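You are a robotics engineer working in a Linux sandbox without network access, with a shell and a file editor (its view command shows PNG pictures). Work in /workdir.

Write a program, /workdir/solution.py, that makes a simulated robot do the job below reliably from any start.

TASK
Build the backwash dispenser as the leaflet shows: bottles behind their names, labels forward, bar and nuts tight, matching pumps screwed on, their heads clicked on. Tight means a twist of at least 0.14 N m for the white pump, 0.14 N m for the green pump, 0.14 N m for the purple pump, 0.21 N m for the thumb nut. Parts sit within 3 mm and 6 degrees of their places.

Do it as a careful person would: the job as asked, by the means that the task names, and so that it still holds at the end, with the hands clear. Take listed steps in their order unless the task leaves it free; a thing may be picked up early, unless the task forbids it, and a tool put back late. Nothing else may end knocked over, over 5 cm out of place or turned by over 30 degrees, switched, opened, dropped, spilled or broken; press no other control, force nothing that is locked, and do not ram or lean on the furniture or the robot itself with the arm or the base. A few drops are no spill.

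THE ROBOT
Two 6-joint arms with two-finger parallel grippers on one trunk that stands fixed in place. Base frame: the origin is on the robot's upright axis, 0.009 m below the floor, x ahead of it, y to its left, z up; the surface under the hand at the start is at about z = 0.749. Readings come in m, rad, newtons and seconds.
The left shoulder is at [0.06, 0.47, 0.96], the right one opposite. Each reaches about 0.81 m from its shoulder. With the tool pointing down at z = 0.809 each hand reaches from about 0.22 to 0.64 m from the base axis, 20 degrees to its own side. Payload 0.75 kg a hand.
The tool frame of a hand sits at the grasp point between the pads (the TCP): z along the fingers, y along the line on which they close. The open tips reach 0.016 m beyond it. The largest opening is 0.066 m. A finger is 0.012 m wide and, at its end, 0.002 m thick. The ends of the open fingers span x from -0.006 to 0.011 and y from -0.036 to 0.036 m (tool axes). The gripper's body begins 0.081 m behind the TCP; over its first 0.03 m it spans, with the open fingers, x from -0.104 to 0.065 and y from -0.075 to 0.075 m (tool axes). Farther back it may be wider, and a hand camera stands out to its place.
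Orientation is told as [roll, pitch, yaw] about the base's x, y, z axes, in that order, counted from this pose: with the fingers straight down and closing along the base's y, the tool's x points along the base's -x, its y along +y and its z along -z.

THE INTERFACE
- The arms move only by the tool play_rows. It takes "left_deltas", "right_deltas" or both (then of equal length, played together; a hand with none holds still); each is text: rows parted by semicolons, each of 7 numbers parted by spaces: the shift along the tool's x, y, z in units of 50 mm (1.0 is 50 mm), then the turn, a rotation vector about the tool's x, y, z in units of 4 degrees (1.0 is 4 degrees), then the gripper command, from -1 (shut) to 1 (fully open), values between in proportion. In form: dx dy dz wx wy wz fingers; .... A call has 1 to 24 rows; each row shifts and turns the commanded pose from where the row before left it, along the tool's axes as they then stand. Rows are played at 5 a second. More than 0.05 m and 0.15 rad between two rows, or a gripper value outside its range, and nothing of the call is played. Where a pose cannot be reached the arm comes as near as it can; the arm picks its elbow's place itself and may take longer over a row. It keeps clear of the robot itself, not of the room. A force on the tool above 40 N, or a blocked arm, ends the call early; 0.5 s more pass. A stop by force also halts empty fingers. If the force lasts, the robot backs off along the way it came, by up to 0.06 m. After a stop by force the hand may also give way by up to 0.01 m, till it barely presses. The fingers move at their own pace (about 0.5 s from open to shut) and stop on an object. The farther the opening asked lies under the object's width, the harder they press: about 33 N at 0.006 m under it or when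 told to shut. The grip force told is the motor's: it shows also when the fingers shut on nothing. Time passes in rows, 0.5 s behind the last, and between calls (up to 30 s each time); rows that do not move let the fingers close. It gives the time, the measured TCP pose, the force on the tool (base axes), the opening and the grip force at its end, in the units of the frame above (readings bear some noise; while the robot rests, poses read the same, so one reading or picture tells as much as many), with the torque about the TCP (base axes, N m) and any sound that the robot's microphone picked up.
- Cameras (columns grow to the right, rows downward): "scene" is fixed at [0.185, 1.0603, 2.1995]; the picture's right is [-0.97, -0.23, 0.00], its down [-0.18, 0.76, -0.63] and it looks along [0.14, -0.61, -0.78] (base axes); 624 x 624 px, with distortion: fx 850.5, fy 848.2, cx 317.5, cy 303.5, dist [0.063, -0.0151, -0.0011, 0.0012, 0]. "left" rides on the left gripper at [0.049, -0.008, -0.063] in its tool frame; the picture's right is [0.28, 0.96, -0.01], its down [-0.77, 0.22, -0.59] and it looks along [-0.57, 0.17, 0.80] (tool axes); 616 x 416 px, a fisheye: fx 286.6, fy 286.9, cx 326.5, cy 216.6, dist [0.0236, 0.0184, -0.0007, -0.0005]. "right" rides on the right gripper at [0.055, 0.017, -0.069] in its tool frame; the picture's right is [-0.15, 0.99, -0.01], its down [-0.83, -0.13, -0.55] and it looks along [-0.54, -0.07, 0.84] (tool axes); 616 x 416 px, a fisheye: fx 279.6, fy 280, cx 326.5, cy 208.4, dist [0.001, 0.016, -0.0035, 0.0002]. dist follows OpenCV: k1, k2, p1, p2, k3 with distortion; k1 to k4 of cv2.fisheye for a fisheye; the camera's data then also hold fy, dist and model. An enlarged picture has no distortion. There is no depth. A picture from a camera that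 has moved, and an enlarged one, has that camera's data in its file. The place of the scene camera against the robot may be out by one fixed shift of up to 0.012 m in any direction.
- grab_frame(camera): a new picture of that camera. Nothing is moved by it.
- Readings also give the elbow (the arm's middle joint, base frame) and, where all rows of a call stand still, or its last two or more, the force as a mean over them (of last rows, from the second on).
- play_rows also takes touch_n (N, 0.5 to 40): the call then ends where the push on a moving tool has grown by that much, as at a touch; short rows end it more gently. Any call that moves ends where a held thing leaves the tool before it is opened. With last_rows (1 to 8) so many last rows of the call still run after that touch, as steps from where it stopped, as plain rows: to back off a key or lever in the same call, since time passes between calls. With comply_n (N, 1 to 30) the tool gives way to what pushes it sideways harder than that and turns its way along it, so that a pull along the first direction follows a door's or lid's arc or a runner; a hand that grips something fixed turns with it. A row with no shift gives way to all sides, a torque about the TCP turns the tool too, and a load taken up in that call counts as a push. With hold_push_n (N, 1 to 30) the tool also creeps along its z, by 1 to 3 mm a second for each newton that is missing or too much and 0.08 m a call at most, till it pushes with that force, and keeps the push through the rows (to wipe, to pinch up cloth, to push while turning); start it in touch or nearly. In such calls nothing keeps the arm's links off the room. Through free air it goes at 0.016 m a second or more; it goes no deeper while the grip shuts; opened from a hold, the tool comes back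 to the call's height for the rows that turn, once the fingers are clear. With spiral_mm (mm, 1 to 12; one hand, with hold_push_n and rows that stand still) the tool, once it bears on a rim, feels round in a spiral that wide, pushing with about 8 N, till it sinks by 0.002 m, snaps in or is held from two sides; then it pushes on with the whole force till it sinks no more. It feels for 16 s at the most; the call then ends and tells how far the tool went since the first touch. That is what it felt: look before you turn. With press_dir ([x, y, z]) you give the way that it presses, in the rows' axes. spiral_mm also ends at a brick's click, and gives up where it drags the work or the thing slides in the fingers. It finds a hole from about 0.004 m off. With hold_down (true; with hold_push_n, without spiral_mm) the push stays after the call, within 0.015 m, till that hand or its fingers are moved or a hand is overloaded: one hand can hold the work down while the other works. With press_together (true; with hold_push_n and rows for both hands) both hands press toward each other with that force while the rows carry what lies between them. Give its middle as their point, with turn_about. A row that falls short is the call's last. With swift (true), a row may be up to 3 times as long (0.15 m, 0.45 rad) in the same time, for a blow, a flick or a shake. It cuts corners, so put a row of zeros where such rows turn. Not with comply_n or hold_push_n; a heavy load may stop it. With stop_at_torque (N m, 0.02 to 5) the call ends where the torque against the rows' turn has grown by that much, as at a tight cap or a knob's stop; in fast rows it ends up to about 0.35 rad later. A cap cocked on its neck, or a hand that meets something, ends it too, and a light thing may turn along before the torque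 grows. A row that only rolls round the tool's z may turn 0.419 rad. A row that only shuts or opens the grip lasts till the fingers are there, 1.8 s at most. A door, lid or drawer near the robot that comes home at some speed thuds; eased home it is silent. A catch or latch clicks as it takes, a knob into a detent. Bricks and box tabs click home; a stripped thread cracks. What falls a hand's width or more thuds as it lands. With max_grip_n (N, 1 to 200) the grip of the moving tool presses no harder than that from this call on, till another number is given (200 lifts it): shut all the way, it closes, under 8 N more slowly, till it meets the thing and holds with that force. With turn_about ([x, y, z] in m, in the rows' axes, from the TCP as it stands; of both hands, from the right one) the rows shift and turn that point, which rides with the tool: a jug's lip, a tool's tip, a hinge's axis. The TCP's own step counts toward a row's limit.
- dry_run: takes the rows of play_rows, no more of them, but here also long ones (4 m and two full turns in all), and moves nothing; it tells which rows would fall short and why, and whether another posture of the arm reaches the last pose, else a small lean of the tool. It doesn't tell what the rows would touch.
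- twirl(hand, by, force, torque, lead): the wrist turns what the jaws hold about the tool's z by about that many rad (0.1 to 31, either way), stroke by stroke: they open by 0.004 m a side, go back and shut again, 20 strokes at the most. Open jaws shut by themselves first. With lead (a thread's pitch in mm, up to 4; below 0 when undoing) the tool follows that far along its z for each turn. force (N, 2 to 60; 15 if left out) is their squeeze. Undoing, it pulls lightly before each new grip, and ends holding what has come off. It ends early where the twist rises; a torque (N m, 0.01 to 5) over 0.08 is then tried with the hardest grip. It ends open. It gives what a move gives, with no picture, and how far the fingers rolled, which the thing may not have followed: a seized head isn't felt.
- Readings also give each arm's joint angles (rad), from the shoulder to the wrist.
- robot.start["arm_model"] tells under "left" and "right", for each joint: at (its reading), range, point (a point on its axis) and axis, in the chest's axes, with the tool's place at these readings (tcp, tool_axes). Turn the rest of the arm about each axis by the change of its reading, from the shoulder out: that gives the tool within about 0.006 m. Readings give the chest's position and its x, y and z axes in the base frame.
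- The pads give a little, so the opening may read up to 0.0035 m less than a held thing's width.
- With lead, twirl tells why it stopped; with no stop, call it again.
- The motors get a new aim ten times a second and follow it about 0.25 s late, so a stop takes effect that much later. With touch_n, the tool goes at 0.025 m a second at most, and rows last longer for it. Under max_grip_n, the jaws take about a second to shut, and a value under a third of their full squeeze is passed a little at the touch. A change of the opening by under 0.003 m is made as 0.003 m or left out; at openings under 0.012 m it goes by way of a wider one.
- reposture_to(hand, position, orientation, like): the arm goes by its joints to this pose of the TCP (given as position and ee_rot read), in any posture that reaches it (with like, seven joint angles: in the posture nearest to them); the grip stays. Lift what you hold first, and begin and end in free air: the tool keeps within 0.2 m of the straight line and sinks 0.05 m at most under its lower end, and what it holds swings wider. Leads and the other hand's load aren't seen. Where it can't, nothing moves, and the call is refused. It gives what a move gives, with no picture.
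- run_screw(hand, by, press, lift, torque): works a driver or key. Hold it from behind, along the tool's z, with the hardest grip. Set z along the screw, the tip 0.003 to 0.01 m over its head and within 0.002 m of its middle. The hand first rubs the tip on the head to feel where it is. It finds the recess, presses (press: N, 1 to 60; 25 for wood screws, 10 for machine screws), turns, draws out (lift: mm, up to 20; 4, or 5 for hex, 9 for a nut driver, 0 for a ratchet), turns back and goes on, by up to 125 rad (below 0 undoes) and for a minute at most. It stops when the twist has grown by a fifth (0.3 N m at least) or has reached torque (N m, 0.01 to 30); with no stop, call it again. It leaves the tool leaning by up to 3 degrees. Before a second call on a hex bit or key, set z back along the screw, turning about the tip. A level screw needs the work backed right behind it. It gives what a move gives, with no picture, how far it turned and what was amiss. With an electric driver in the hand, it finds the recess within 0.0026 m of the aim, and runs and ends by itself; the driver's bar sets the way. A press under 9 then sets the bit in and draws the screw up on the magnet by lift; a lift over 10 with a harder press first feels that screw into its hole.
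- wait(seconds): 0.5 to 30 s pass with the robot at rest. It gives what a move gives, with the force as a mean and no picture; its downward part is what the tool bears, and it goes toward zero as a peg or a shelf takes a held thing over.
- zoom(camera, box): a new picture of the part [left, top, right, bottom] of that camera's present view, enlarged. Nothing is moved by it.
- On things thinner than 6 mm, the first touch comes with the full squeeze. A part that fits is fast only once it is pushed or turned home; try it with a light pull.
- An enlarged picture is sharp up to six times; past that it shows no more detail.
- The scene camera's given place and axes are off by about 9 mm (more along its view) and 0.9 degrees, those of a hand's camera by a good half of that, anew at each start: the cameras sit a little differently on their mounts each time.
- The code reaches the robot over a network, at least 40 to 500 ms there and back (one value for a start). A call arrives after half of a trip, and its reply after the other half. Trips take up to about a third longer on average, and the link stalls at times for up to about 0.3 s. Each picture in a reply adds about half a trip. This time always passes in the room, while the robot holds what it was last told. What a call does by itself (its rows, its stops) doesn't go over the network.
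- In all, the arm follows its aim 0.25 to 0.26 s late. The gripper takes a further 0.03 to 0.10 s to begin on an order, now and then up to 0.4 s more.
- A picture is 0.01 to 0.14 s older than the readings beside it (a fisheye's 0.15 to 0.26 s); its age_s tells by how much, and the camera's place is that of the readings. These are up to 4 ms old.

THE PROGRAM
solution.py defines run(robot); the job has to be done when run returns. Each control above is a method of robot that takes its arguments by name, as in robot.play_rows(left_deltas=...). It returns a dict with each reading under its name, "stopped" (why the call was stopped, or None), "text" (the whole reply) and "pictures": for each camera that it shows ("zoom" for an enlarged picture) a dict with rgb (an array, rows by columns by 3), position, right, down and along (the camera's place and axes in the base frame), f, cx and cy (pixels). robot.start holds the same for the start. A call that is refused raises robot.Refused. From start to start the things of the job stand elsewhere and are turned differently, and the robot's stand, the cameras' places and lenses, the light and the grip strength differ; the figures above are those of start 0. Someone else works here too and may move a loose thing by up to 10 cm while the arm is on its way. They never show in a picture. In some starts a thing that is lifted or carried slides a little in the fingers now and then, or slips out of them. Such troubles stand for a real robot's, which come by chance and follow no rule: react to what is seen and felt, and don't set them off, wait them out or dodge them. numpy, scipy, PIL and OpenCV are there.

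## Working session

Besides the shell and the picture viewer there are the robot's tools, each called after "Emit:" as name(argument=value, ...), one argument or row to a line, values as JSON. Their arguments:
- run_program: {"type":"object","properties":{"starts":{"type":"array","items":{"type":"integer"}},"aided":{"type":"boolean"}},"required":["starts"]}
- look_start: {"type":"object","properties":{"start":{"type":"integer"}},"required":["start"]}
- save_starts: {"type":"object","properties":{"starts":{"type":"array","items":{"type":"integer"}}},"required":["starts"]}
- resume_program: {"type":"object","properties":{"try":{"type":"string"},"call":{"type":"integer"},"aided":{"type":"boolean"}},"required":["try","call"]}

Start 0 reads:
t: 0.0
left_position: [0.3433, 0.0868, 1.0046]
left_ee_rot: [0.012, 0.007, 0.0]
left_contact_force: [0.5, -0.4, 0.7]
left_wrist_torque: [0.01, 0.05, 0.01]
left_gripper_width: 0.0659
left_grasp_force: 0.1
left_joint angles: [0.934, 0.433, 0.0, 1.15, 0.0, 1.576, 0.934]
left_elbow: [0.167, 0.325, 1.2069]
right_position: [0.407, -0.2826, 1.0095]
right_ee_rot: [-0.004, 0.01, 0.002]
right_contact_force: [0.5, 0.1, 0.4]
right_wrist_torque: [-0.05, 0.01, 0.0]
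right_gripper_width: 0.0659
right_grasp_force: 0.0
right_joint angles: [0.494, 0.134, 0.0, 1.571, 0.003, 1.449, 0.492]
right_elbow: [0.147, -0.4228, 1.2491]
chest position: [-0.0001, -0.0002, 0.96]
chest axes: [[1.0, 0.0, 0.0], [0.0, 1.0, 0.0], [0.0, 0.0, 1.0]]
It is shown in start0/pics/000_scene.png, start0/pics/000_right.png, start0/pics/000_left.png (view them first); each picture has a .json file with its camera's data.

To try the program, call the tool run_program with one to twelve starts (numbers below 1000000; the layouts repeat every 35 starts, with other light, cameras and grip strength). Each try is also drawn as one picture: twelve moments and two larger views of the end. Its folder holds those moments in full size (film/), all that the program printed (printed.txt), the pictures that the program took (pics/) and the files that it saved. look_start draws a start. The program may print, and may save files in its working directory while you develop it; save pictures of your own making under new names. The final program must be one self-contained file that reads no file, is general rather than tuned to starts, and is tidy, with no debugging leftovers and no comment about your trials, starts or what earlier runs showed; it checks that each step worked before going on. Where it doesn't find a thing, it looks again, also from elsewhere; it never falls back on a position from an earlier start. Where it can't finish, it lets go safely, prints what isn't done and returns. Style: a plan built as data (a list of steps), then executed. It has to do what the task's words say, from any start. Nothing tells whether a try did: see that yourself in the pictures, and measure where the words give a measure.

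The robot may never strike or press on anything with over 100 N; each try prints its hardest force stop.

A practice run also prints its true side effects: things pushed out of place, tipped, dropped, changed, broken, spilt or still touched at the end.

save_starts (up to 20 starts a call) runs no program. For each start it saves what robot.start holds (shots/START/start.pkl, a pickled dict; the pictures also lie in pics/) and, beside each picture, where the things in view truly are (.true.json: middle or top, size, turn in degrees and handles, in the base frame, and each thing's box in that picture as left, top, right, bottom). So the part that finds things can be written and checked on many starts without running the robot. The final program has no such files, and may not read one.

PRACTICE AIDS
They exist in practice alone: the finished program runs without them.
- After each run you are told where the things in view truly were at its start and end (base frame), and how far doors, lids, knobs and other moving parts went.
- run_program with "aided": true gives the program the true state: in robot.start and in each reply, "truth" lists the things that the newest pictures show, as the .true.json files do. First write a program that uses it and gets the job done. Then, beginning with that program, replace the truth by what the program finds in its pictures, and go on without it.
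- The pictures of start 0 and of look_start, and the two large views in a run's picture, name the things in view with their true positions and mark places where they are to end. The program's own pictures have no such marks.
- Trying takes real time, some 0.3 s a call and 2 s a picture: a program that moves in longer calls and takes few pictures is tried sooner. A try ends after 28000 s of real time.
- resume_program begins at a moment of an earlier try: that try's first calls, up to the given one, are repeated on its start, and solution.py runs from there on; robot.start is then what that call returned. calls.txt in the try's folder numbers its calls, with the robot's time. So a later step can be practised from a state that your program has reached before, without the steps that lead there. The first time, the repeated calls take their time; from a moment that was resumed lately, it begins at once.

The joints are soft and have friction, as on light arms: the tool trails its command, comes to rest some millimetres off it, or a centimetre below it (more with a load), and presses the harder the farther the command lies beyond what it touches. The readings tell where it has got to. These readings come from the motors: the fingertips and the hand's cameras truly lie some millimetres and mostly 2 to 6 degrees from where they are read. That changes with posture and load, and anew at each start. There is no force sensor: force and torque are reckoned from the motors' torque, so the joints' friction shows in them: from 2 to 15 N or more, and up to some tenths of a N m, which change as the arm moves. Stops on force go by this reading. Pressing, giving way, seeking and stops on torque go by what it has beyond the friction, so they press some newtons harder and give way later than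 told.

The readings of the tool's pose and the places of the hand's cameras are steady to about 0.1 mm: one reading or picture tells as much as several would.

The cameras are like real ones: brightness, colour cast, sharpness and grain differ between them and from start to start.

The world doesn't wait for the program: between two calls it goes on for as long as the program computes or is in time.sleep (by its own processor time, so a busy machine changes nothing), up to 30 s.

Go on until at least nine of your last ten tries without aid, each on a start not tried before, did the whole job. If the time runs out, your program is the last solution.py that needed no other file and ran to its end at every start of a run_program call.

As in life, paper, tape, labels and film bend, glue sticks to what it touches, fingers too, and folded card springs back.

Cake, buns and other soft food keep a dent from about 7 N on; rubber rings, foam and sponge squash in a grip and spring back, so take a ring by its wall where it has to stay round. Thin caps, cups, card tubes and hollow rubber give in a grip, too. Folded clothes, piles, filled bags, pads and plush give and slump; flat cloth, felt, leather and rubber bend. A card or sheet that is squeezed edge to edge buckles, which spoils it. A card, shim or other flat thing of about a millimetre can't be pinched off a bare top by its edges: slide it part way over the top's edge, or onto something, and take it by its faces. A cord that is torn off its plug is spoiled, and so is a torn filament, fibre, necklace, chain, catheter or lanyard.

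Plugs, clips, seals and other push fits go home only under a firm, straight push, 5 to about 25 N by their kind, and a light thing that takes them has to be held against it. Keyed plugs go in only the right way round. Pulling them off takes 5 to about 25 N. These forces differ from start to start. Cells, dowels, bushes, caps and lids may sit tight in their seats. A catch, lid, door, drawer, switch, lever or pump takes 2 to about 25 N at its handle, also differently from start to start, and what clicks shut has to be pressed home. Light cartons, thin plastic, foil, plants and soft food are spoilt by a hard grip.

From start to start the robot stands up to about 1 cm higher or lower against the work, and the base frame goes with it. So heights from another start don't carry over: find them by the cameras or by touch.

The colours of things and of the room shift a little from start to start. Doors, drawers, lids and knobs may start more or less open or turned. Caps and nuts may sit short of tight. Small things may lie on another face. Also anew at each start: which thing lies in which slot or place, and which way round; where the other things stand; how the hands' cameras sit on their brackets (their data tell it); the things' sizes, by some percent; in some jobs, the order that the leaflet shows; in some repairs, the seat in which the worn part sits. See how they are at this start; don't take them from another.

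```bash
cd /workdir && ls -laR . | head -50 && cat start0/pics/*.json && nproc && python3 -c "import cv2, scipy, numpy; print(cv2.__version__, scipy.__version__, numpy.__version__)"; pip list 2>/dev/null
```

```text
.:
total 16
drwxr-xr-x  4 agent agent 4096 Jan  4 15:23 .
drwxr-xr-x 22 root  root  4096 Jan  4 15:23 ..
drwxr-xr-x  2 agent agent 4096 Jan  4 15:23 pics
drwxr-xr-x  3 agent agent 4096 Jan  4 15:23 start0

./pics:
total 8
drwxr-xr-x 2 agent agent 4096 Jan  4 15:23 .
drwxr-xr-x 4 agent agent 4096 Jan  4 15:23 ..

./start0:
total 12
drwxr-xr-x 3 agent agent 4096 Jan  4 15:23 .
drwxr-xr-x 4 agent agent 4096 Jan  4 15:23 ..
drwxr-xr-x 2 agent agent 4096 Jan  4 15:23 pics

./start0/pics:
total 1064
drwxr-xr-x 2 agent agent   4096 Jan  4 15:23 .
drwxr-xr-x 3 agent agent   4096 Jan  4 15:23 ..
-rw-r--r-- 1 agent agent    271 Jan  1  1970 000_left.json
-rw-r--r-- 1 agent agent 316379 Jan  1  1970 000_left.png
-rw-r--r-- 1 agent agent    273 Jan  1  1970 000_right.json
-rw-r--r-- 1 agent agent 293642 Jan  1  1970 000_right.png
-rw-r--r-- 1 agent agent    276 Jan  1  1970 000_scene.json
-rw-r--r-- 1 agent agent 453899 Jan  1  1970 000_scene.png
{"position": [0.296, 0.0784, 1.0691], "right": [-0.2792, 0.96, 0.0214], "down": [0.7774, 0.2129, 0.5919], "along": [0.5638, 0.1819, -0.8057], "f": 286.6, "cx": 326.5, "cy": 216.6, "fy": 286.9, "dist": [0.0236, 0.0184, -0.0007, -0.0005], "model": "fisheye", "age_s": 0.16}{"position": [0.3525, -0.2662, 1.0788], "right": [0.1478, 0.9891, 0.0043], "down": [0.8342, -0.127, 0.5367], "along": [0.5314, -0.0757, -0.8438], "f": 279.6, "cx": 326.5, "cy": 208.4, "fy": 280.0, "dist": [0.001, 0.016, -0.0035, 0.0002], "model": "fisheye", "age_s": 0.187}{"position": [0.185, 1.0603, 2.1995], "right": [-0.9734, -0.2292, 0.0], "down": [-0.1788, 0.7592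, -0.6259], "along": [0.1435, -0.6092, -0.7799], "f": 850.5, "cx": 317.5, "cy": 303.5, "fy": 848.2, "dist": [0.063, -0.0151, -0.0011, 0.0012, 0], "model": "radial", "age_s": 0.063}2
4.12.0 1.16.1 2.3.5
```

View /workdir/start0/pics/000_scene.png

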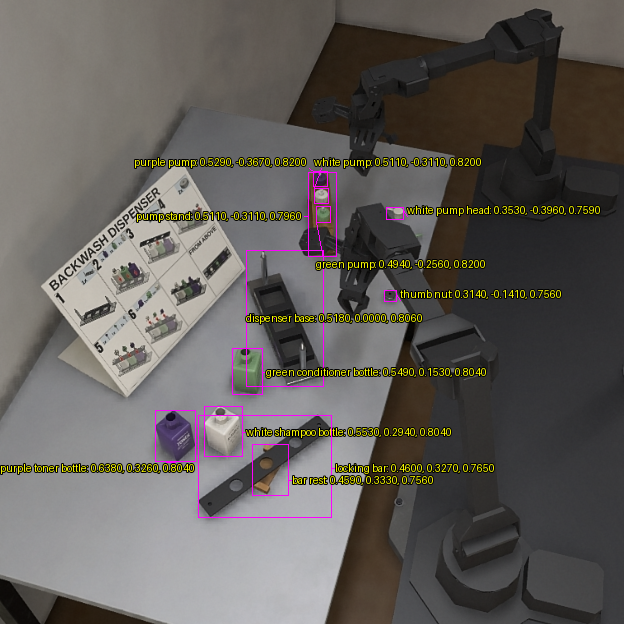

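View /workdir/start0/pics/000_right.png

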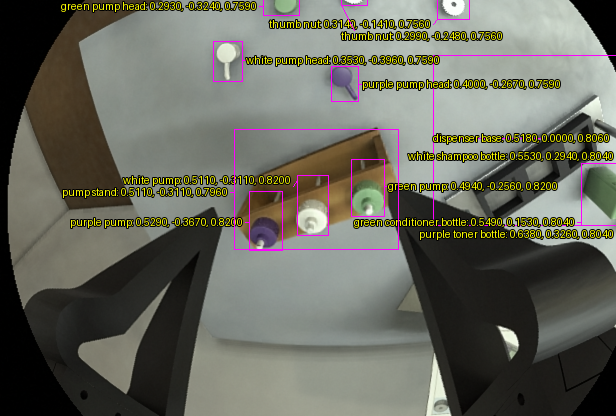

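View /workdir/start0/pics/000_left.png

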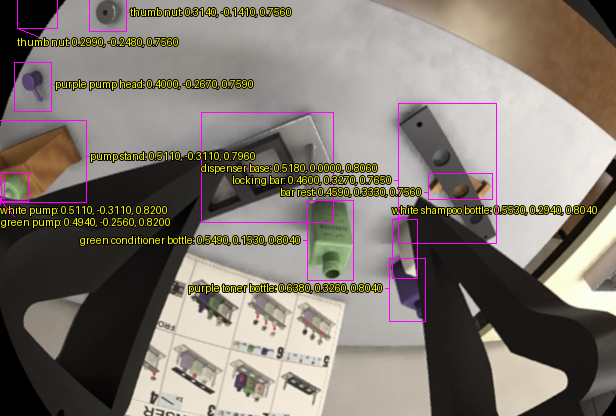

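Emit:
save_starts(
  starts=[0,1,2,3,4,5,6,7,8,9,10,11,12,13,14,15,16,17,18,19],
)

```text
shots/0: start.pkl, pics/000_scene.true.json, pics/000_right.true.json, pics/000_left.true.json
shots/1: start.pkl, pics/000_scene.true.json, pics/000_right.true.json, pics/000_left.true.json
shots/2: start.pkl, pics/000_scene.true.json, pics/000_right.true.json, pics/000_left.true.json
shots/3: start.pkl, pics/000_scene.true.json, pics/000_right.true.json, pics/000_left.true.json
shots/4: start.pkl, pics/000_scene.true.json, pics/000_right.true.json, pics/000_left.true.json
shots/5: start.pkl, pics/000_scene.true.json, pics/000_right.true.json, pics/000_left.true.json
shots/6: start.pkl, pics/000_scene.true.json, pics/000_right.true.json, pics/000_left.true.json
shots/7: start.pkl, pics/000_scene.true.json, pics/000_right.true.json, pics/000_left.true.json
shots/8: start.pkl, pics/000_scene.true.json, pics/000_right.true.json, pics/000_left.true.json
shots/9: start.pkl, pics/000_scene.true.json, pics/000_right.true.json, pics/000_left.true.json
shots/10: start.pkl, pics/000_scene.true.json, pics/000_right.true.json, pics/000_left.true.json
shots/11: start.pkl, pics/000_scene.true.json, pics/000_right.true.json, pics/000_left.true.json
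shots/12: start.pkl, pics/000_scene.true.json, pics/000_right.true.json, pics/000_left.true.json
shots/13: start.pkl, pics/000_scene.true.json, pics/000_right.true.json, pics/000_left.true.json
shots/14: start.pkl, pics/000_scene.true.json, pics/000_right.true.json, pics/000_left.true.json
shots/15: start.pkl, pics/000_scene.true.json, pics/000_right.true.json, pics/000_left.true.json
shots/16: start.pkl, pics/000_scene.true.json, pics/000_right.true.json, pics/000_left.true.json
shots/17: start.pkl, pics/000_scene.true.json, pics/000_right.true.json, pics/000_left.true.json
shots/18: start.pkl, pics/000_scene.true.json, pics/000_right.true.json, pics/000_left.true.json
shots/19: start.pkl, pics/000_scene.true.json, pics/000_right.true.json, pics/000_left.true.json
```

Emit:
save_starts(
  starts=[20,21,22,23,24,25,26,27,28,29,30,31,32,33,34],
)

```text
shots/20: start.pkl, pics/000_scene.true.json, pics/000_right.true.json, pics/000_left.true.json
shots/21: start.pkl, pics/000_scene.true.json, pics/000_right.true.json, pics/000_left.true.json
shots/22: start.pkl, pics/000_scene.true.json, pics/000_right.true.json, pics/000_left.true.json
shots/23: start.pkl, pics/000_scene.true.json, pics/000_right.true.json, pics/000_left.true.json
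shots/24: start.pkl, pics/000_scene.true.json, pics/000_right.true.json, pics/000_left.true.json
shots/25: start.pkl, pics/000_scene.true.json, pics/000_right.true.json, pics/000_left.true.json
shots/26: start.pkl, pics/000_scene.true.json, pics/000_right.true.json, pics/000_left.true.json
shots/27: start.pkl, pics/000_scene.true.json, pics/000_right.true.json, pics/000_left.true.json
shots/28: start.pkl, pics/000_scene.true.json, pics/000_right.true.json, pics/000_left.true.json
shots/29: start.pkl, pics/000_scene.true.json, pics/000_right.true.json, pics/000_left.true.json
shots/30: start.pkl, pics/000_scene.true.json, pics/000_right.true.json, pics/000_left.true.json
shots/31: start.pkl, pics/000_scene.true.json, pics/000_right.true.json, pics/000_left.true.json
shots/32: start.pkl, pics/000_scene.true.json, pics/000_right.true.json, pics/000_left.true.json
shots/33: start.pkl, pics/000_scene.true.json, pics/000_right.true.json, pics/000_left.true.json
shots/34: start.pkl, pics/000_scene.true.json, pics/000_right.true.json, pics/000_left.true.json
```

```bash
cd /workdir && ls shots/0 shots/0/pics; cat shots/0/pics/000_scene.true.json; echo; cat shots/0/pics/000_right.true.json; echo; python3 -c "
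import pickle
s=pickle.load(open('shots/0/start.pkl','rb'))
for k,v in s.items():
    if k=='pictures':
        for c,p in v.items(): print(c,{kk:(vv if kk!='rgb' else vv.shape) for kk,vv in p.items()})
    else: print(k,repr(v))
"; python3 --version; free -g; python3 -c "import torch" ; python3 -c "import sklearn"; python3 -c "import matplotlib"; which gcc g++
```

```text
shots/0:
pics
start.pkl

shots/0/pics:
000_left.json
000_left.png
000_left.true.json
000_right.json
000_right.png
000_right.true.json
000_scene.json
000_scene.png
000_scene.true.json
{"time_s": 0.0, "things": [{"name": "dispenser base", "centre": [0.518, 0.0, 0.806], "size": [0.29, 0.079, 0.113], "yaw": 124.0, "tilt": 0, "foot_top_z": [0.749, 0.863], "box": [246, 250, 323, 386]}, {"name": "white shampoo bottle", "centre": [0.553, 0.294, 0.804], "size": [0.049, 0.049, 0.111], "yaw": -109.0, "tilt": 0, "foot_top_z": [0.749, 0.86], "box": [204, 406, 242, 456]}, {"name": "green conditioner bottle", "centre": [0.549, 0.153, 0.804], "size": [0.049, 0.049, 0.111], "yaw": -88.0, "tilt": 0, "foot_top_z": [0.749, 0.86], "box": [232, 348, 262, 394]}, {"name": "purple toner bottle", "centre": [0.638, 0.326, 0.804], "size": [0.049, 0.049, 0.111], "yaw": -117.0, "tilt": 0, "foot_top_z": [0.749, 0.86], "box": [155, 410, 195, 461]}, {"name": "locking bar", "centre": [0.46, 0.327, 0.765], "size": [0.285, 0.039, 0.006], "yaw": 54.0, "tilt": 0, "foot_top_z": [0.762, 0.768], "box": [198, 415, 331, 517]}, {"name": "white pump", "centre": [0.511, -0.311, 0.82], "size": [0.03, 0.03, 0.112], "yaw": -93.0, "tilt": 0, "foot_top_z": [0.764, 0.876], "box": [314, 188, 328, 203]}, {"name": "white pump head", "centre": [0.353, -0.396, 0.759], "size": [0.023, 0.044, 0.02], "yaw": 76.0, "tilt": 0, "foot_top_z": [0.749, 0.769], "box":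 [386, 207, 403, 219]}, {"name": "green pump", "centre": [0.494, -0.256, 0.82], "size": [0.03, 0.03, 0.112], "yaw": -64.0, "tilt": 0, "foot_top_z": [0.764, 0.876], "box": [316, 206, 330, 222]}, {"name": "green pump head", "centre": [0.293, -0.324, 0.759], "size": [0.023, 0.044, 0.02], "yaw": -60.0, "tilt": 0, "foot_top_z": [0.749, 0.769]}, {"name": "purple pump", "centre": [0.529, -0.367, 0.82], "size": [0.03, 0.03, 0.112], "yaw": -136.0, "tilt": 0, "foot_top_z": [0.764, 0.876], "box": [313, 171, 327, 186]}, {"name": "purple pump head", "centre": [0.4, -0.267, 0.759], "size": [0.023, 0.044, 0.02], "yaw": 116.0, "tilt": 0, "foot_top_z": [0.749, 0.769]}, {"name": "thumb nut", "centre": [0.314, -0.141, 0.756], "size": [0.025, 0.025, 0.013], "yaw": -51.0, "tilt": 0, "foot_top_z": [0.749, 0.762], "box": [384, 290, 396, 301]}, {"name": "thumb nut", "centre": [0.299, -0.248, 0.756], "size": [0.025, 0.025, 0.013], "yaw": 93.0, "tilt": 0, "foot_top_z": [0.749, 0.762]}, {"name": "pump stand", "centre": [0.511, -0.311, 0.796], "size": [0.178, 0.056, 0.094], "yaw": -73.0, "tilt": 0, "foot_top_z": [0.749, 0.843], "box": [308, 172, 336, 256]}, {"name": "bar rest", "centre": [0.459, 0.333, 0.756], "size": [0.087, 0.052, 0.013], "yaw": -104.0, "tilt": 0, "foot_top_z": [0.749, 0.762], "box": [252, 444, 288, 495]}]}
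{"time_s": 0.0, "things": [{"name": "dispenser base", "centre": [0.518, 0.0, 0.806], "size": [0.29, 0.079, 0.113], "yaw": 124.0, "tilt": 0, "foot_top_z": [0.749, 0.863], "box": [433, 55, 650, 225]}, {"name": "white shampoo bottle", "centre": [0.553, 0.294, 0.804], "size": [0.049, 0.049, 0.111], "yaw": -109.0, "tilt": 0, "foot_top_z": [0.749, 0.86], "box": [626, 164, 650, 209]}, {"name": "green conditioner bottle", "centre": [0.549, 0.153, 0.804], "size": [0.049, 0.049, 0.111], "yaw": -88.0, "tilt": 0, "foot_top_z": [0.749, 0.86], "box": [581, 163, 640, 225]}, {"name": "purple toner bottle", "centre": [0.638, 0.326, 0.804], "size": [0.049, 0.049, 0.111], "yaw": -117.0, "tilt": 0, "foot_top_z": [0.749, 0.86], "box": [618, 202, 650, 255]}, {"name": "locking bar", "centre": [0.46, 0.327, 0.765], "size": [0.285, 0.039, 0.006], "yaw": 54.0, "tilt": 0, "foot_top_z": [0.762, 0.768]}, {"name": "white pump", "centre": [0.511, -0.311, 0.82], "size": [0.03, 0.03, 0.112], "yaw": -93.0, "tilt": 0, "foot_top_z": [0.764, 0.876], "box": [297, 175, 328, 235]}, {"name": "white pump head", "centre": [0.353, -0.396, 0.759], "size": [0.023, 0.044, 0.02], "yaw": 76.0, "tilt": 0, "foot_top_z": [0.749, 0.769], "box": [213, 41, 242, 81]}, {"name": "green pump", "centre": [0.494, -0.256, 0.82], "size": [0.03, 0.03, 0.112], "yaw": -64.0, "tilt": 0, "foot_top_z": [0.764, 0.876], "box": [351, 159, 384, 216]}, {"name": "green pump head", "centre": [0.293, -0.324, 0.759], "size": [0.023, 0.044, 0.02], "yaw": -60.0, "tilt": 0, "foot_top_z": [0.749, 0.769], "box": [263, -20, 299, 15]}, {"name": "purple pump", "centre": [0.529, -0.367, 0.82], "size": [0.03, 0.03, 0.112], "yaw": -136.0, "tilt": 0, "foot_top_z": [0.764, 0.876], "box": [249, 191, 282, 250]}, {"name": "purple pump head", "centre": [0.4, -0.267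, 0.759], "size": [0.023, 0.044, 0.02], "yaw": 116.0, "tilt": 0, "foot_top_z": [0.749, 0.769], "box": [331, 66, 358, 101]}, {"name": "thumb nut", "centre": [0.314, -0.141, 0.756], "size": [0.025, 0.025, 0.013], "yaw": -51.0, "tilt": 0, "foot_top_z": [0.749, 0.762], "box": [437, -10, 469, 19]}, {"name": "thumb nut", "centre": [0.299, -0.248, 0.756], "size": [0.025, 0.025, 0.013], "yaw": 93.0, "tilt": 0, "foot_top_z": [0.749, 0.762], "box": [341, -20, 367, 5]}, {"name": "pump stand", "centre": [0.511, -0.311, 0.796], "size": [0.178, 0.056, 0.094], "yaw": -73.0, "tilt": 0, "foot_top_z": [0.749, 0.843], "box": [234, 129, 398, 249]}, {"name": "bar rest", "centre": [0.459, 0.333, 0.756], "size": [0.087, 0.052, 0.013], "yaw": -104.0, "tilt": 0, "foot_top_z": [0.749, 0.762]}]}
stopped None
text 't: 0.0\nleft_position: [0.3433, 0.0868, 1.0046]\nleft_ee_rot: [0.012, 0.007, 0.0]\nleft_contact_force: [0.5, -0.4, 0.7]\nleft_wrist_torque: [0.01, 0.05, 0.01]\nleft_gripper_width: 0.0659\nleft_grasp_force: 0.1\nleft_joint angles: [0.934, 0.433, 0.0, 1.15, 0.0, 1.576, 0.934]\nleft_elbow: [0.167, 0.325, 1.2069]\nright_position: [0.407, -0.2826, 1.0095]\nright_ee_rot: [-0.004, 0.01, 0.002]\nright_contact_force: [0.5, 0.1, 0.4]\nright_wrist_torque: [-0.05, 0.01, 0.0]\nright_gripper_width: 0.0659\nright_grasp_force: 0.0\nright_joint angles: [0.494, 0.134, 0.0, 1.571, 0.003, 1.449, 0.492]\nright_elbow: [0.147, -0.4228, 1.2491]\nchest position: [-0.0001, -0.0002, 0.96]\nchest axes: [[1.0, 0.0, 0.0], [0.0, 1.0, 0.0], [0.0, 0.0, 1.0]]'
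t 0.0
left_position [0.3433, 0.0868, 1.0046]
left_ee_rot [0.012, 0.007, 0.0]
left_contact_force [0.5, -0.4, 0.7]
left_wrist_torque [0.01, 0.05, 0.01]
left_gripper_width 0.0659
left_grasp_force 0.1
left_joint angles [0.934, 0.433, 0.0, 1.15, 0.0, 1.576, 0.934]
left_elbow [0.167, 0.325, 1.2069]
right_position [0.407, -0.2826, 1.0095]
right_ee_rot [-0.004, 0.01, 0.002]
right_contact_force [0.5, 0.1, 0.4]
right_wrist_torque [-0.05, 0.01, 0.0]
right_gripper_width 0.0659
right_grasp_force 0.0
right_joint angles [0.494, 0.134, 0.0, 1.571, 0.003, 1.449, 0.492]
right_elbow [0.147, -0.4228, 1.2491]
chest position [-0.0001, -0.0002, 0.96]
chest axes [[1.0, 0.0, 0.0], [0.0, 1.0, 0.0], [0.0, 0.0, 1.0]]
scene {'position': array([0.185 , 1.0603, 2.1995]), 'right': array([-0.9734, -0.2292,  0.    ]), 'down': array([-0.1788,  0.7592, -0.6259]), 'along': array([ 0.1435, -0.6092, -0.7799]), 'f': 850.5, 'cx': 317.5, 'cy': 303.5, 'fy': 848.2, 'dist': array([ 0.063 , -0.0151, -0.0011,  0.0012,  0.    ]), 'model': 'radial', 'age_s': 0.063, 'rgb': (624, 624, 3)}
right {'position': array([ 0.3525, -0.2662,  1.0788]), 'right': array([0.1478, 0.9891, 0.0043]), 'down': array([ 0.8342, -0.127 ,  0.5367]), 'along': array([ 0.5314, -0.0757, -0.8438]), 'f': 279.6, 'cx': 326.5, 'cy': 208.4, 'fy': 280.0, 'dist': array([ 0.001 ,  0.016 , -0.0035,  0.0002]), 'model': 'fisheye', 'age_s': 0.187, 'rgb': (416, 616, 3)}
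left {'position': array([0.296 , 0.0784, 1.0691]), 'right': array([-0.2792,  0.96  ,  0.0214]), 'down': array([0.7774, 0.2129, 0.5919]), 'along': array([ 0.5638,  0.1819, -0.8057]), 'f': 286.6, 'cx': 326.5, 'cy': 216.6, 'fy': 286.9, 'dist': array([ 0.0236,  0.0184, -0.0007, -0.0005]), 'model': 'fisheye', 'age_s': 0.16, 'rgb': (416, 616, 3)}
arm_model {'left': {'at': [0.93445, 0.43214, 0.0, 1.14947, -0.0007, 1.57551, 0.93393], 'range': [[-3.05433, 3.05433], [-1.81514, 1.22173], [0.0, 0.0], [0.03491, 3.10669], [-3.05433, 3.05433], [-1.8326, 2.19911], [-3.05433, 3.05433]], 'point': [[0.06, 0.47, -0.048], [0.06, 0.47, 0.0], [0.06, 0.47, 0.0], [0.1668, 0.3255, 0.2475], [0.2856, 0.1646, 0.2453], [0.3451, 0.0842, 0.2443], [0.3442, 0.0855, 0.1395]], 'axis': [[0.0, 0.0, -1.0], [0.8043, 0.5943, 0.0], [0.0, 0.0, 0.0], [0.8043, 0.5943, 0.0], [-0.5942, 0.8042, 0.0108], [0.8043, 0.5943, 0.0007], [0.0086, -0.0129, 0.9999]], 'slides': [False, False, False, False, False, False, False], 'tcp': [0.3434, 0.0868, 0.0445], 'tool_axes': [[-1.0, -0.0004, 0.0078], [-0.0003, 0.9999, 0.0129], [-0.0078, 0.0129, -0.9999]]}, 'right': {'at': [0.49428, 0.13456, 0.0, 1.57062, 0.00262, 1.44827, 0.49218], 'range': [[-3.05433, 3.05433], [-1.81514, 1.22173], [0.0, 0.0], [0.03491, 3.10669], [-3.05433, 3.05433], [-1.8326, 2.19911], [-3.05433, 3.05433]], 'point': [[0.06, -0.47, -0.0481], [0.06, -0.47, 0.0], [0.06, -0.47, 0.0], [0.1474, -0.4229, 0.2893], [0.3218, -0.3289, 0.2625], [0.4091, -0.2819, 0.2491], [0.4079, -0.2822, 0.1444]], 'axis': [[0.0, 0.0, 1.0], [-0.4744, 0.8803, 0.0], [0.0, 0.0, 0.0], [-0.4744, 0.8803, 0.0], [0.8724, 0.4701, -0.1339], [-0.4741, 0.8805, 0.0026], [-0.0116, -0.0033, -0.9999]], 'slides': [False, False, False, False, False, False, False], 'tcp': [0.4069, -0.2825, 0.0494], 'tool_axes':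 [[-0.9999, -0.001, 0.0108], [-0.001, 1.0, -0.0033], [-0.0108, -0.0033, -0.9999]]}}
Python 3.13.15
               total        used        free      shared  buff/cache   available
Mem:               3           0           3           0           0           3
Swap:              0           0           0Traceback (most recent call last):
  File "<string>", line 1, in <module>
    import torch
ModuleNotFoundError: No module named 'torch'
Traceback (most recent call last):
  File "<string>", line 1, in <module>
    import sklearn
ModuleNotFoundError: No module named 'sklearn'
Traceback (most recent call last):
  File "<string>", line 1, in <module>
    import matplotlib
ModuleNotFoundError: No module named 'matplotlib'
which: no gcc in (/usr/local/sbin:/usr/local/bin:/usr/sbin:/usr/bin:/sbin:/bin)
which: no g++ in (/usr/local/sbin:/usr/local/bin:/usr/sbin:/usr/bin:/sbin:/bin)
```

```bash
cd /workdir && cat > tools_truth.py <<'EOF'
import json,glob
def truth(s):
    out={}
    for c in ('scene','right','left'):
        for t in json.load(open(f'/workdir/shots/{s}/pics/000_{c}.true.json'))['things']:
            out[(t['name'],tuple(t['centre']))]=t
    return list(out.values())
if __name__=='__main__':
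    import collections
    by=collections.defaultdict(list)
    for s in range(35):
        for t in truth(s): by[t['name']].append((s,t))
    for n in ['dispenser base','locking bar','pump stand','white shampoo bottle']:
        print(n)
        for s,t in by[n]: print(s,t['centre'],t['size'],t['yaw'],t['tilt'],t['foot_top_z'])
    print(by.keys())
    import numpy as np
    for n,l in by.items():
        c=np.array([t['centre'] for s,t in l]); z=np.array([t['size'] for s,t in l])
        print(n,len(l),c.min(0),c.max(0),z.min(0),z.max(0),set(t['tilt'] for s,t in l))
EOF
python3 tools_truth.py
cat > solution.py <<'EOF'
import numpy as np
def run(robot):
    for box in ([30,160,270,400],[40,230,150,340],[100,190,210,300],[140,160,250,270],[80,290,190,400],[140,220,250,330],[220,245,364,389],[150,340,270,460],[190,390,340,540],[280,160,390,270]):
        r=robot.zoom(camera='scene',box=box)
    print(r['text']); print(r.keys()); print({k:v for k,v in r['pictures']['zoom'].items() if k!='rgb'}, r['pictures']['zoom']['rgb'].shape)
    r=robot.zoom(camera='right',box=[220,110,420,260])
    print(r['text']); print({k:v for k,v in r['pictures']['zoom'].items() if k!='rgb'}, r['pictures']['zoom']['rgb'].shape)
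    r=robot.zoom(camera='left',box=[110,250,350,415])
    r=robot.grab_frame(camera='left'); print(r['text'], r.keys())
    r=robot.play_rows(left_deltas='0 0 0 0 0 0 1'); print(r['text'], r.keys(), r['pictures'].keys())
    print([a for a in dir(robot) if not a.startswith('_')])
EOF
```

```text
dispenser base
0 [0.518, 0.0, 0.806] [0.29, 0.079, 0.113] 124.0 0 [0.749, 0.863]
1 [0.495, -0.051, 0.798] [0.31, 0.084, 0.121] 15.0 0 [0.738, 0.859]
2 [0.565, -0.034, 0.808] [0.305, 0.083, 0.119] -97.0 0 [0.749, 0.868]
3 [0.492, 0.024, 0.808] [0.306, 0.083, 0.119] 6.0 0 [0.748, 0.867]
4 [0.481, 0.128, 0.79] [0.3, 0.081, 0.117] -74.0 0 [0.731, 0.848]
5 [0.479, -0.022, 0.807] [0.31, 0.084, 0.121] 0.0 0 [0.746, 0.867]
6 [0.421, 0.0, 0.791] [0.304, 0.082, 0.119] -38.0 0 [0.731, 0.85]
7 [0.42, 0.029, 0.798] [0.317, 0.086, 0.124] -90.0 0 [0.736, 0.86]
8 [0.574, -0.103, 0.814] [0.333, 0.09, 0.13] 80.0 0 [0.749, 0.879]
9 [0.486, -0.01, 0.793] [0.31, 0.084, 0.121] 22.0 0 [0.732, 0.853]
10 [0.47, -0.015, 0.793] [0.304, 0.082, 0.119] -81.0 0 [0.734, 0.853]
11 [0.563, -0.096, 0.794] [0.288, 0.078, 0.112] 91.0 0 [0.738, 0.85]
12 [0.499, 0.04, 0.805] [0.291, 0.079, 0.113] 65.0 0 [0.748, 0.861]
13 [0.599, -0.063, 0.804] [0.289, 0.078, 0.113] -54.0 0 [0.748, 0.86]
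14 [0.459, 0.113, 0.801] [0.299, 0.081, 0.117] 178.0 0 [0.743, 0.859]
15 [0.504, 0.116, 0.802] [0.324, 0.088, 0.127] -177.0 0 [0.738, 0.865]
16 [0.409, -0.109, 0.804] [0.303, 0.082, 0.118] 142.0 0 [0.745, 0.863]
17 [0.587, -0.038, 0.81] [0.327, 0.089, 0.128] 80.0 0 [0.747, 0.874]
18 [0.481, -0.073, 0.793] [0.287, 0.078, 0.112] 164.0 0 [0.737, 0.849]
19 [0.465, 0.002, 0.806] [0.319, 0.087, 0.125] -178.0 0 [0.744, 0.868]
20 [0.438, -0.057, 0.789] [0.292, 0.079, 0.114] -4.0 0 [0.732, 0.846]
21 [0.436, -0.011, 0.797] [0.309, 0.084, 0.121] -162.0 0 [0.737, 0.858]
22 [0.486, -0.151, 0.801] [0.329, 0.089, 0.128] -93.0 0 [0.736, 0.865]
23 [0.438, -0.034, 0.792] [0.291, 0.079, 0.114] 9.0 0 [0.735, 0.849]
24 [0.545, -0.038, 0.798] [0.322, 0.087, 0.126] -108.0 0 [0.735, 0.861]
25 [0.503, -0.137, 0.795] [0.334, 0.091, 0.131] -31.0 0 [0.73, 0.861]
26 [0.456, -0.101, 0.792] [0.296, 0.08, 0.116] -91.0 0 [0.734, 0.849]
27 [0.519, 0.025, 0.796] [0.326, 0.088, 0.127] 166.0 0 [0.732, 0.859]
28 [0.468, -0.074, 0.806] [0.29, 0.079, 0.113] -3.0 0 [0.75, 0.863]
29 [0.551, -0.061, 0.8] [0.329, 0.089, 0.128] 96.0 0 [0.736, 0.864]
30 [0.575, 0.02, 0.808] [0.324, 0.088, 0.127] -86.0 0 [0.745, 0.872]
31 [0.519, 0.004, 0.813] [0.33, 0.089, 0.129] -177.0 0 [0.748, 0.877]
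32 [0.485, -0.047, 0.804] [0.332, 0.09, 0.129] 20.0 0 [0.74, 0.869]
33 [0.473, 0.011, 0.808] [0.298, 0.081, 0.116] 177.0 0 [0.749, 0.866]
34 [0.493, -0.002, 0.792] [0.307, 0.083, 0.12] -96.0 0 [0.733, 0.852]
locking bar
0 [0.46, 0.327, 0.765] [0.285, 0.039, 0.006] 54.0 0 [0.762, 0.768]
1 [0.427, 0.215, 0.752] [0.304, 0.042, 0.006] 90.0 0 [0.749, 0.755]
2 [0.387, 0.265, 0.763] [0.299, 0.041, 0.006] -84.0 0 [0.76, 0.766]
3 [0.384, 0.247, 0.764] [0.3, 0.041, 0.006] 97.0 0 [0.761, 0.766]
4 [0.287, 0.307, 0.746] [0.294, 0.041, 0.006] 87.0 0 [0.743, 0.749]
5 [0.435, 0.317, 0.762] [0.304, 0.042, 0.006] 87.0 0 [0.759, 0.765]
6 [0.325, 0.376, 0.746] [0.298, 0.041, 0.006] -96.0 0 [0.743, 0.749]
7 [0.253, 0.357, 0.752] [0.311, 0.043, 0.006] -58.0 0 [0.748, 0.755]
8 [0.4, 0.135, 0.763] [0.327, 0.045, 0.006] 99.0 0 [0.76, 0.767]
9 [0.44, 0.372, 0.748] [0.304, 0.042, 0.006] 82.0 0 [0.745, 0.751]
10 [0.288, 0.147, 0.749] [0.298, 0.041, 0.006] 95.0 0 [0.746, 0.752]
11 [0.396, 0.291, 0.752] [0.282, 0.039, 0.006] 74.0 0 [0.749, 0.755]
12 [0.429, 0.357, 0.762] [0.285, 0.039, 0.006] -108.0 0 [0.76, 0.765]
13 [0.528, 0.295, 0.762] [0.283, 0.039, 0.006] -60.0 0 [0.76, 0.765]
14 [0.305, 0.401, 0.757] [0.293, 0.041, 0.006] 99.0 0 [0.754, 0.76]
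15 [0.419, 0.417, 0.753] [0.318, 0.044, 0.006] -106.0 0 [0.75, 0.756]
16 [0.29, 0.212, 0.76] [0.298, 0.041, 0.006] 102.0 0 [0.757, 0.763]
17 [0.464, 0.236, 0.762] [0.32, 0.044, 0.006] -112.0 0 [0.759, 0.766]
18 [0.347, 0.284, 0.751] [0.281, 0.039, 0.006] -68.0 0 [0.748, 0.754]
19 [0.361, 0.313, 0.759] [0.313, 0.043, 0.006] 114.0 0 [0.756, 0.763]
20 [0.431, 0.297, 0.747] [0.286, 0.04, 0.006] -116.0 0 [0.744, 0.75]
21 [0.383, 0.273, 0.752] [0.303, 0.042, 0.006] 87.0 0 [0.749, 0.755]
22 [0.356, 0.096, 0.751] [0.322, 0.045, 0.006] 82.0 0 [0.748, 0.754]
23 [0.353, 0.289, 0.75] [0.285, 0.039, 0.006] -104.0 0 [0.747, 0.753]
24 [0.314, 0.314, 0.751] [0.316, 0.044, 0.006] -86.0 0 [0.747, 0.754]
25 [0.483, 0.145, 0.745] [0.328, 0.045, 0.006] 77.0 0 [0.741, 0.748]
26 [0.286, 0.188, 0.749] [0.291, 0.04, 0.006] 84.0 0 [0.746, 0.752]
27 [0.511, 0.319, 0.748] [0.32, 0.044, 0.006] -82.0 0 [0.745, 0.751]
28 [0.403, 0.145, 0.764] [0.285, 0.039, 0.006] 77.0 0 [0.761, 0.767]
29 [0.358, 0.262, 0.751] [0.322, 0.045, 0.006] 86.0 0 [0.747, 0.754]
30 [0.419, 0.25, 0.761] [0.318, 0.044, 0.006] -91.0 0 [0.758, 0.764]
31 [0.43, 0.353, 0.763] [0.323, 0.045, 0.006] 124.0 0 [0.76, 0.766]
32 [0.424, 0.261, 0.755] [0.325, 0.045, 0.006] 81.0 0 [0.752, 0.758]
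33 [0.429, 0.264, 0.764] [0.293, 0.04, 0.006] 78.0 0 [0.761, 0.767]
34 [0.419, 0.19, 0.747] [0.301, 0.042, 0.006] 84.0 0 [0.744, 0.75]
pump stand
0 [0.511, -0.311, 0.796] [0.178, 0.056, 0.094] -73.0 0 [0.749, 0.843]
1 [0.582, -0.284, 0.788] [0.19, 0.06, 0.1] -50.0 0 [0.738, 0.838]
2 [0.63, -0.381, 0.798] [0.187, 0.059, 0.098] -126.0 0 [0.749, 0.847]
3 [0.599, -0.309, 0.797] [0.187, 0.059, 0.099] -125.0 0 [0.748, 0.847]
4 [0.567, -0.236, 0.78] [0.184, 0.058, 0.097] -83.0 0 [0.731, 0.828]
5 [0.607, -0.393, 0.796] [0.19, 0.06, 0.1] -99.0 0 [0.746, 0.846]
6 [0.527, -0.319, 0.78] [0.186, 0.059, 0.098] -104.0 0 [0.732, 0.829]
7 [0.463, -0.324, 0.787] [0.194, 0.061, 0.102] -100.0 0 [0.736, 0.838]
9 [0.603, -0.266, 0.782] [0.19, 0.06, 0.1] -98.0 0 [0.732, 0.832]
10 [0.522, -0.352, 0.783] [0.187, 0.059, 0.098] -51.0 0 [0.734, 0.832]
11 [0.582, -0.4, 0.784] [0.177, 0.056, 0.093] -64.0 0 [0.738, 0.831]
12 [0.51, -0.286, 0.795] [0.178, 0.056, 0.094] -83.0 0 [0.748, 0.842]
13 [0.628, -0.33, 0.794] [0.177, 0.056, 0.093] -77.0 0 [0.748, 0.841]
14 [0.53, -0.165, 0.791] [0.183, 0.058, 0.096] -56.0 0 [0.743, 0.839]
15 [0.67, -0.146, 0.791] [0.199, 0.063, 0.105] -97.0 0 [0.738, 0.843]
16 [0.611, -0.29, 0.794] [0.186, 0.059, 0.098] -95.0 0 [0.745, 0.843]
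17 [0.652, -0.375, 0.799] [0.2, 0.063, 0.105] -135.0 0 [0.747, 0.852]
18 [0.583, -0.379, 0.784] [0.176, 0.055, 0.092] -76.0 0 [0.737, 0.83]
20 [0.558, -0.274, 0.78] [0.179, 0.056, 0.094] -95.0 0 [0.732, 0.827]
21 [0.454, -0.34, 0.787] [0.19, 0.06, 0.1] -98.0 0 [0.737, 0.837]
22 [0.549, -0.449, 0.789] [0.201, 0.064, 0.106] -132.0 0 [0.736, 0.842]
23 [0.456, -0.342, 0.782] [0.178, 0.056, 0.094] -86.0 0 [0.735, 0.829]
25 [0.579, -0.376, 0.784] [0.205, 0.065, 0.108] -82.0 0 [0.73, 0.838]
26 [0.49, -0.439, 0.782] [0.182, 0.057, 0.096] -75.0 0 [0.734, 0.829]
27 [0.591, -0.297, 0.785] [0.2, 0.063, 0.105] -112.0 0 [0.732, 0.837]
29 [0.603, -0.397, 0.789] [0.201, 0.064, 0.106] -109.0 0 [0.736, 0.842]
30 [0.557, -0.278, 0.798] [0.199, 0.063, 0.105] -93.0 0 [0.745, 0.85]
32 [0.631, -0.335, 0.793] [0.203, 0.064, 0.107] -74.0 0 [0.74, 0.847]
33 [0.513, -0.366, 0.798] [0.183, 0.058, 0.096] -46.0 0 [0.749, 0.846]
34 [0.584, -0.351, 0.782] [0.188, 0.059, 0.099] -63.0 0 [0.733, 0.832]
white shampoo bottle
0 [0.553, 0.294, 0.804] [0.049, 0.049, 0.111] -109.0 0 [0.749, 0.86]
1 [0.656, 0.163, 0.797] [0.052, 0.052, 0.118] -56.0 0 [0.738, 0.856]
3 [0.642, 0.24, 0.806] [0.051, 0.051, 0.116] -98.0 0 [0.748, 0.864]
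4 [0.491, 0.441, 0.788] [0.05, 0.05, 0.114] 144.0 0 [0.731, 0.845]
5 [0.566, 0.235, 0.805] [0.052, 0.052, 0.118] 144.0 0 [0.746, 0.864]
6 [0.56, 0.285, 0.789] [0.051, 0.051, 0.116] -22.0 0 [0.731, 0.847]
7 [0.528, 0.204, 0.796] [0.053, 0.053, 0.121] 97.0 0 [0.736, 0.857]
8 [0.639, 0.249, 0.812] [0.056, 0.056, 0.127] -42.0 0 [0.749, 0.876]
9 [0.561, 0.362, 0.791] [0.052, 0.052, 0.118] -104.0 0 [0.732, 0.85]
10 [0.333, 0.335, 0.792] [0.051, 0.051, 0.116] -100.0 0 [0.734, 0.85]
11 [0.546, 0.25, 0.793] [0.048, 0.048, 0.11] -75.0 0 [0.738, 0.847]
12 [0.514, 0.355, 0.803] [0.049, 0.049, 0.111] -82.0 0 [0.748, 0.858]
13 [0.675, 0.171, 0.803] [0.048, 0.048, 0.11] -118.0 0 [0.748, 0.858]
14 [0.431, 0.386, 0.8] [0.05, 0.05, 0.114] -101.0 0 [0.743, 0.857]
15 [0.656, 0.399, 0.8] [0.054, 0.054, 0.123] -103.0 0 [0.738, 0.862]
16 [0.433, 0.118, 0.803] [0.051, 0.051, 0.116] -92.0 0 [0.745, 0.86]
17 [0.577, 0.368, 0.809] [0.055, 0.055, 0.124] -76.0 0 [0.747, 0.871]
18 [0.622, 0.25, 0.792] [0.048, 0.048, 0.109] -111.0 0 [0.737, 0.846]
19 [0.528, 0.271, 0.805] [0.054, 0.054, 0.122] -124.0 0 [0.744, 0.865]
20 [0.578, 0.185, 0.788] [0.049, 0.049, 0.111] -70.0 0 [0.732, 0.843]
21 [0.635, 0.226, 0.796] [0.052, 0.052, 0.118] -113.0 0 [0.737, 0.855]
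22 [0.568, 0.198, 0.799] [0.055, 0.055, 0.125] -111.0 0 [0.736, 0.861]
23 [0.493, 0.347, 0.791] [0.049, 0.049, 0.111] -94.0 0 [0.735, 0.846]
24 [0.4, 0.201, 0.796] [0.054, 0.054, 0.123] -99.0 0 [0.735, 0.858]
25 [0.604, 0.064, 0.794] [0.056, 0.056, 0.127] -137.0 0 [0.73, 0.858]
26 [0.379, 0.195, 0.79] [0.05, 0.05, 0.113] -25.0 0 [0.734, 0.847]
27 [0.656, 0.496, 0.794] [0.055, 0.055, 0.124] -108.0 0 [0.732, 0.856]
28 [0.52, 0.372, 0.805] [0.049, 0.049, 0.111] -75.0 0 [0.75, 0.86]
29 [0.542, 0.258, 0.798] [0.055, 0.055, 0.125] -90.0 0 [0.736, 0.861]
30 [0.515, 0.406, 0.807] [0.054, 0.054, 0.123] -56.0 0 [0.745, 0.869]
31 [0.614, 0.421, 0.811] [0.055, 0.055, 0.126] -67.0 0 [0.748, 0.874]
32 [0.583, 0.234, 0.803] [0.056, 0.056, 0.126] -88.0 0 [0.74, 0.866]
33 [0.526, 0.185, 0.806] [0.05, 0.05, 0.114] -42.0 0 [0.749, 0.863]
34 [0.562, 0.223, 0.791] [0.051, 0.051, 0.117] 65.0 0 [0.733, 0.849]
dict_keys(['dispenser base', 'white shampoo bottle', 'green conditioner bottle', 'purple toner bottle', 'locking bar', 'white pump', 'white pump head', 'green pump', 'green pump head', 'purple pump', 'purple pump head', 'thumb nut', 'pump stand', 'bar rest', 'leaflet'])
dispenser base 35 [ 0.409 -0.151  0.789] [0.599 0.128 0.814] [0.287 0.078 0.112] [0.334 0.091 0.131] {0}
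white shampoo bottle 34 [0.333 0.064 0.788] [0.675 0.496 0.812] [0.048 0.048 0.109] [0.056 0.056 0.127] {0}
green conditioner bottle 35 [0.386 0.072 0.788] [0.703 0.513 0.812] [0.048 0.048 0.109] [0.056 0.056 0.127] {0}
purple toner bottle 35 [0.39  0.096 0.788] [0.646 0.432 0.812] [0.048 0.048 0.109] [0.056 0.056 0.127] {0}
locking bar 35 [0.253 0.096 0.745] [0.528 0.417 0.765] [0.281 0.039 0.006] [0.328 0.045 0.006] {0}
white pump 35 [ 0.452 -0.498  0.804] [ 0.678 -0.082  0.83 ] [0.03 0.03 0.11] [0.035 0.035 0.128] {0}
white pump head 35 [ 0.246 -0.505  0.741] [ 0.637 -0.037  0.76 ] [0.023 0.043 0.019] [0.027 0.05  0.023] {0}
green pump 35 [ 0.446 -0.496  0.804] [ 0.666 -0.165  0.83 ] [0.03 0.03 0.11] [0.035 0.035 0.128] {0}
green pump head 35 [ 0.234 -0.514  0.741] [ 0.585 -0.095  0.76 ] [0.023 0.043 0.019] [0.027 0.05  0.023] {0}
purple pump 35 [ 0.456 -0.455  0.804] [ 0.698 -0.116  0.83 ] [0.03 0.03 0.11] [0.035 0.035 0.128] {0}
purple pump head 35 [ 0.245 -0.539  0.741] [ 0.517 -0.034  0.76 ] [0.023 0.043 0.019] [0.027 0.05  0.023] {0}
thumb nut 70 [ 0.226 -0.517  0.738] [ 0.503 -0.033  0.756] [0.025 0.025 0.013] [0.029 0.029 0.015] {0}
pump stand 30 [ 0.454 -0.449  0.78 ] [ 0.67  -0.146  0.799] [0.176 0.055 0.092] [0.205 0.065 0.108] {0}
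bar rest 34 [0.288 0.095 0.736] [0.526 0.413 0.756] [0.082 0.048 0.011] [0.095 0.056 0.013] {0}
leaflet 10 [ 0.691 -0.159  0.859] [0.782 0.054 0.885] [0.401 0.184 0.253] [0.434 0.199 0.274] {0}
```

Emit:
run_program(
  starts=[0],
)

```text
start 0: the program ran to its end; ended at 5 s after 14 calls; force stops 0; side effects: none; picture: runs/003_start0/film.png
truly, at the start (base frame, m): dispenser base middle [0.518, 0.0, 0.806], turned 124.0 degrees; white shampoo bottle middle [0.553, 0.294, 0.804], turned -109.0 degrees; green conditioner bottle middle [0.549, 0.153, 0.804], turned -88.0 degrees; purple toner bottle middle [0.638, 0.326, 0.804], turned -117.0 degrees; locking bar middle [0.46, 0.327, 0.765], turned 54.0 degrees; white pump middle [0.511, -0.311, 0.82], turned -93.0 degrees; white pump head middle [0.353, -0.396, 0.759], turned 76.0 degrees; green pump middle [0.494, -0.256, 0.82], turned -64.0 degrees; green pump head middle [0.293, -0.324, 0.759], turned -60.0 degrees; purple pump middle [0.529, -0.367, 0.82], turned -136.0 degrees; purple pump head middle [0.4, -0.267, 0.759], turned 116.0 degrees; thumb nut middle [0.314, -0.141, 0.756], turned -51.0 degrees; thumb nut middle [0.299, -0.248, 0.756], turned 93.0 degrees; pump stand middle [0.511, -0.311, 0.796], turned -73.0 degrees; bar rest middle [0.459, 0.333, 0.756], turned -104.0 degrees
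truly, at the end (base frame, m): dispenser base middle [0.518, 0.0, 0.806], turned 124.0 degrees; white shampoo bottle middle [0.553, 0.294, 0.804], turned -109.0 degrees; green conditioner bottle middle [0.549, 0.153, 0.804], turned -88.0 degrees; purple toner bottle middle [0.638, 0.326, 0.804], turned -117.0 degrees; locking bar middle [0.46, 0.327, 0.765], turned 54.0 degrees; white pump middle [0.511, -0.311, 0.82], turned -93.0 degrees; white pump head middle [0.353, -0.396, 0.759], turned 76.0 degrees; green pump middle [0.494, -0.256, 0.82], turned -64.0 degrees; green pump head middle [0.293, -0.324, 0.759], turned -60.0 degrees; purple pump middle [0.529, -0.367, 0.82], turned -136.0 degrees; purple pump head middle [0.4, -0.267, 0.759], turned 116.0 degrees; thumb nut middle [0.314, -0.141, 0.756], turned -51.0 degrees; thumb nut middle [0.299, -0.248, 0.756], turned 93.0 degrees; pump stand middle [0.511, -0.311, 0.796], turned -73.0 degrees; bar rest middle [0.459, 0.333, 0.756], turned -104.0 degrees
5.67 times; it has an f, cx and cy of its own
dict_keys(['stopped', 'text', '5.67 times; it has an f, cx and cy of its own', 'pictures'])
{'position': array([0.185 , 1.0603, 2.1995]), 'right': array([-0.9734, -0.2292,  0.    ]), 'down': array([-0.1788,  0.7592, -0.6259]), 'along': array([ 0.1435, -0.6092, -0.7799]), 'f': 4826.1, 'cx': 212.9, 'cy': 814.5, 'age_s': 0.046} (624, 624, 3)
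2.82 times; it has an f, cx and cy of its own
{'position': array([ 0.3525, -0.2662,  1.0789]), 'right': array([0.1488, 0.9889, 0.0059]), 'down': array([ 0.8346, -0.1287,  0.5356]), 'along': array([ 0.5305, -0.0748, -0.8445]), 'f': 788.8, 'cx': 329.7, 'cy': 382.7, 'age_s': 0.185} (616, 616, 3)
taken dict_keys(['stopped', 'text', 'taken', 'pictures'])
t: 5.4
left_position: [0.3433, 0.0868, 1.0046]
left_ee_rot: [0.014, 0.009, 0.0]
left_contact_force: [-1.1, 1.6, -1.3]
left_mean force: [-1.23, 1.17, -1.41]
left_wrist_torque: [-0.19, -0.15, 0.0]
left_gripper_width: 0.0659
left_grasp_force: 0.1
left_joint angles: [0.934, 0.433, 0.0, 1.15, 0.0, 1.576, 0.934]
left_elbow: [0.167, 0.325, 1.2069]
right_position: [0.4069, -0.2826, 1.0095]
right_ee_rot: [-0.002, 0.012, 0.0]
right_contact_force: [-0.3, 0.5, -0.2]
right_mean force: [-0.76, 0.01, -0.37]
right_wrist_torque: [-0.06, -0.04, 0.0]
right_gripper_width: 0.0659
right_grasp_force: 0.0
right_joint angles: [0.494, 0.134, 0.0, 1.571, 0.005, 1.449, 0.492]
right_elbow: [0.147, -0.4228, 1.2491]
left joints allow a turn about the tool's z of: [3.84, -2.094]
chest position: [-0.0001, -0.0002, 0.96]
chest axes: [[1.0, 0.0, 0.0], [0.0, 1.0, 0.0], [0.0, 0.0, 1.0]] dict_keys(['stopped', 'text', 't', 'left_position', 'left_ee_rot', 'left_contact_force', 'left_mean force', 'left_wrist_torque', 'left_gripper_width', 'left_grasp_force', 'left_joint angles', 'left_elbow', 'right_position', 'right_ee_rot', 'right_contact_force', 'right_mean force', 'right_wrist_torque', 'right_gripper_width', 'right_grasp_force', 'right_joint angles', 'right_elbow', "left joints allow a turn about the tool's z of", 'chest position', 'chest axes', 'pictures']) dict_keys([])
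['Refused', 'start']
```

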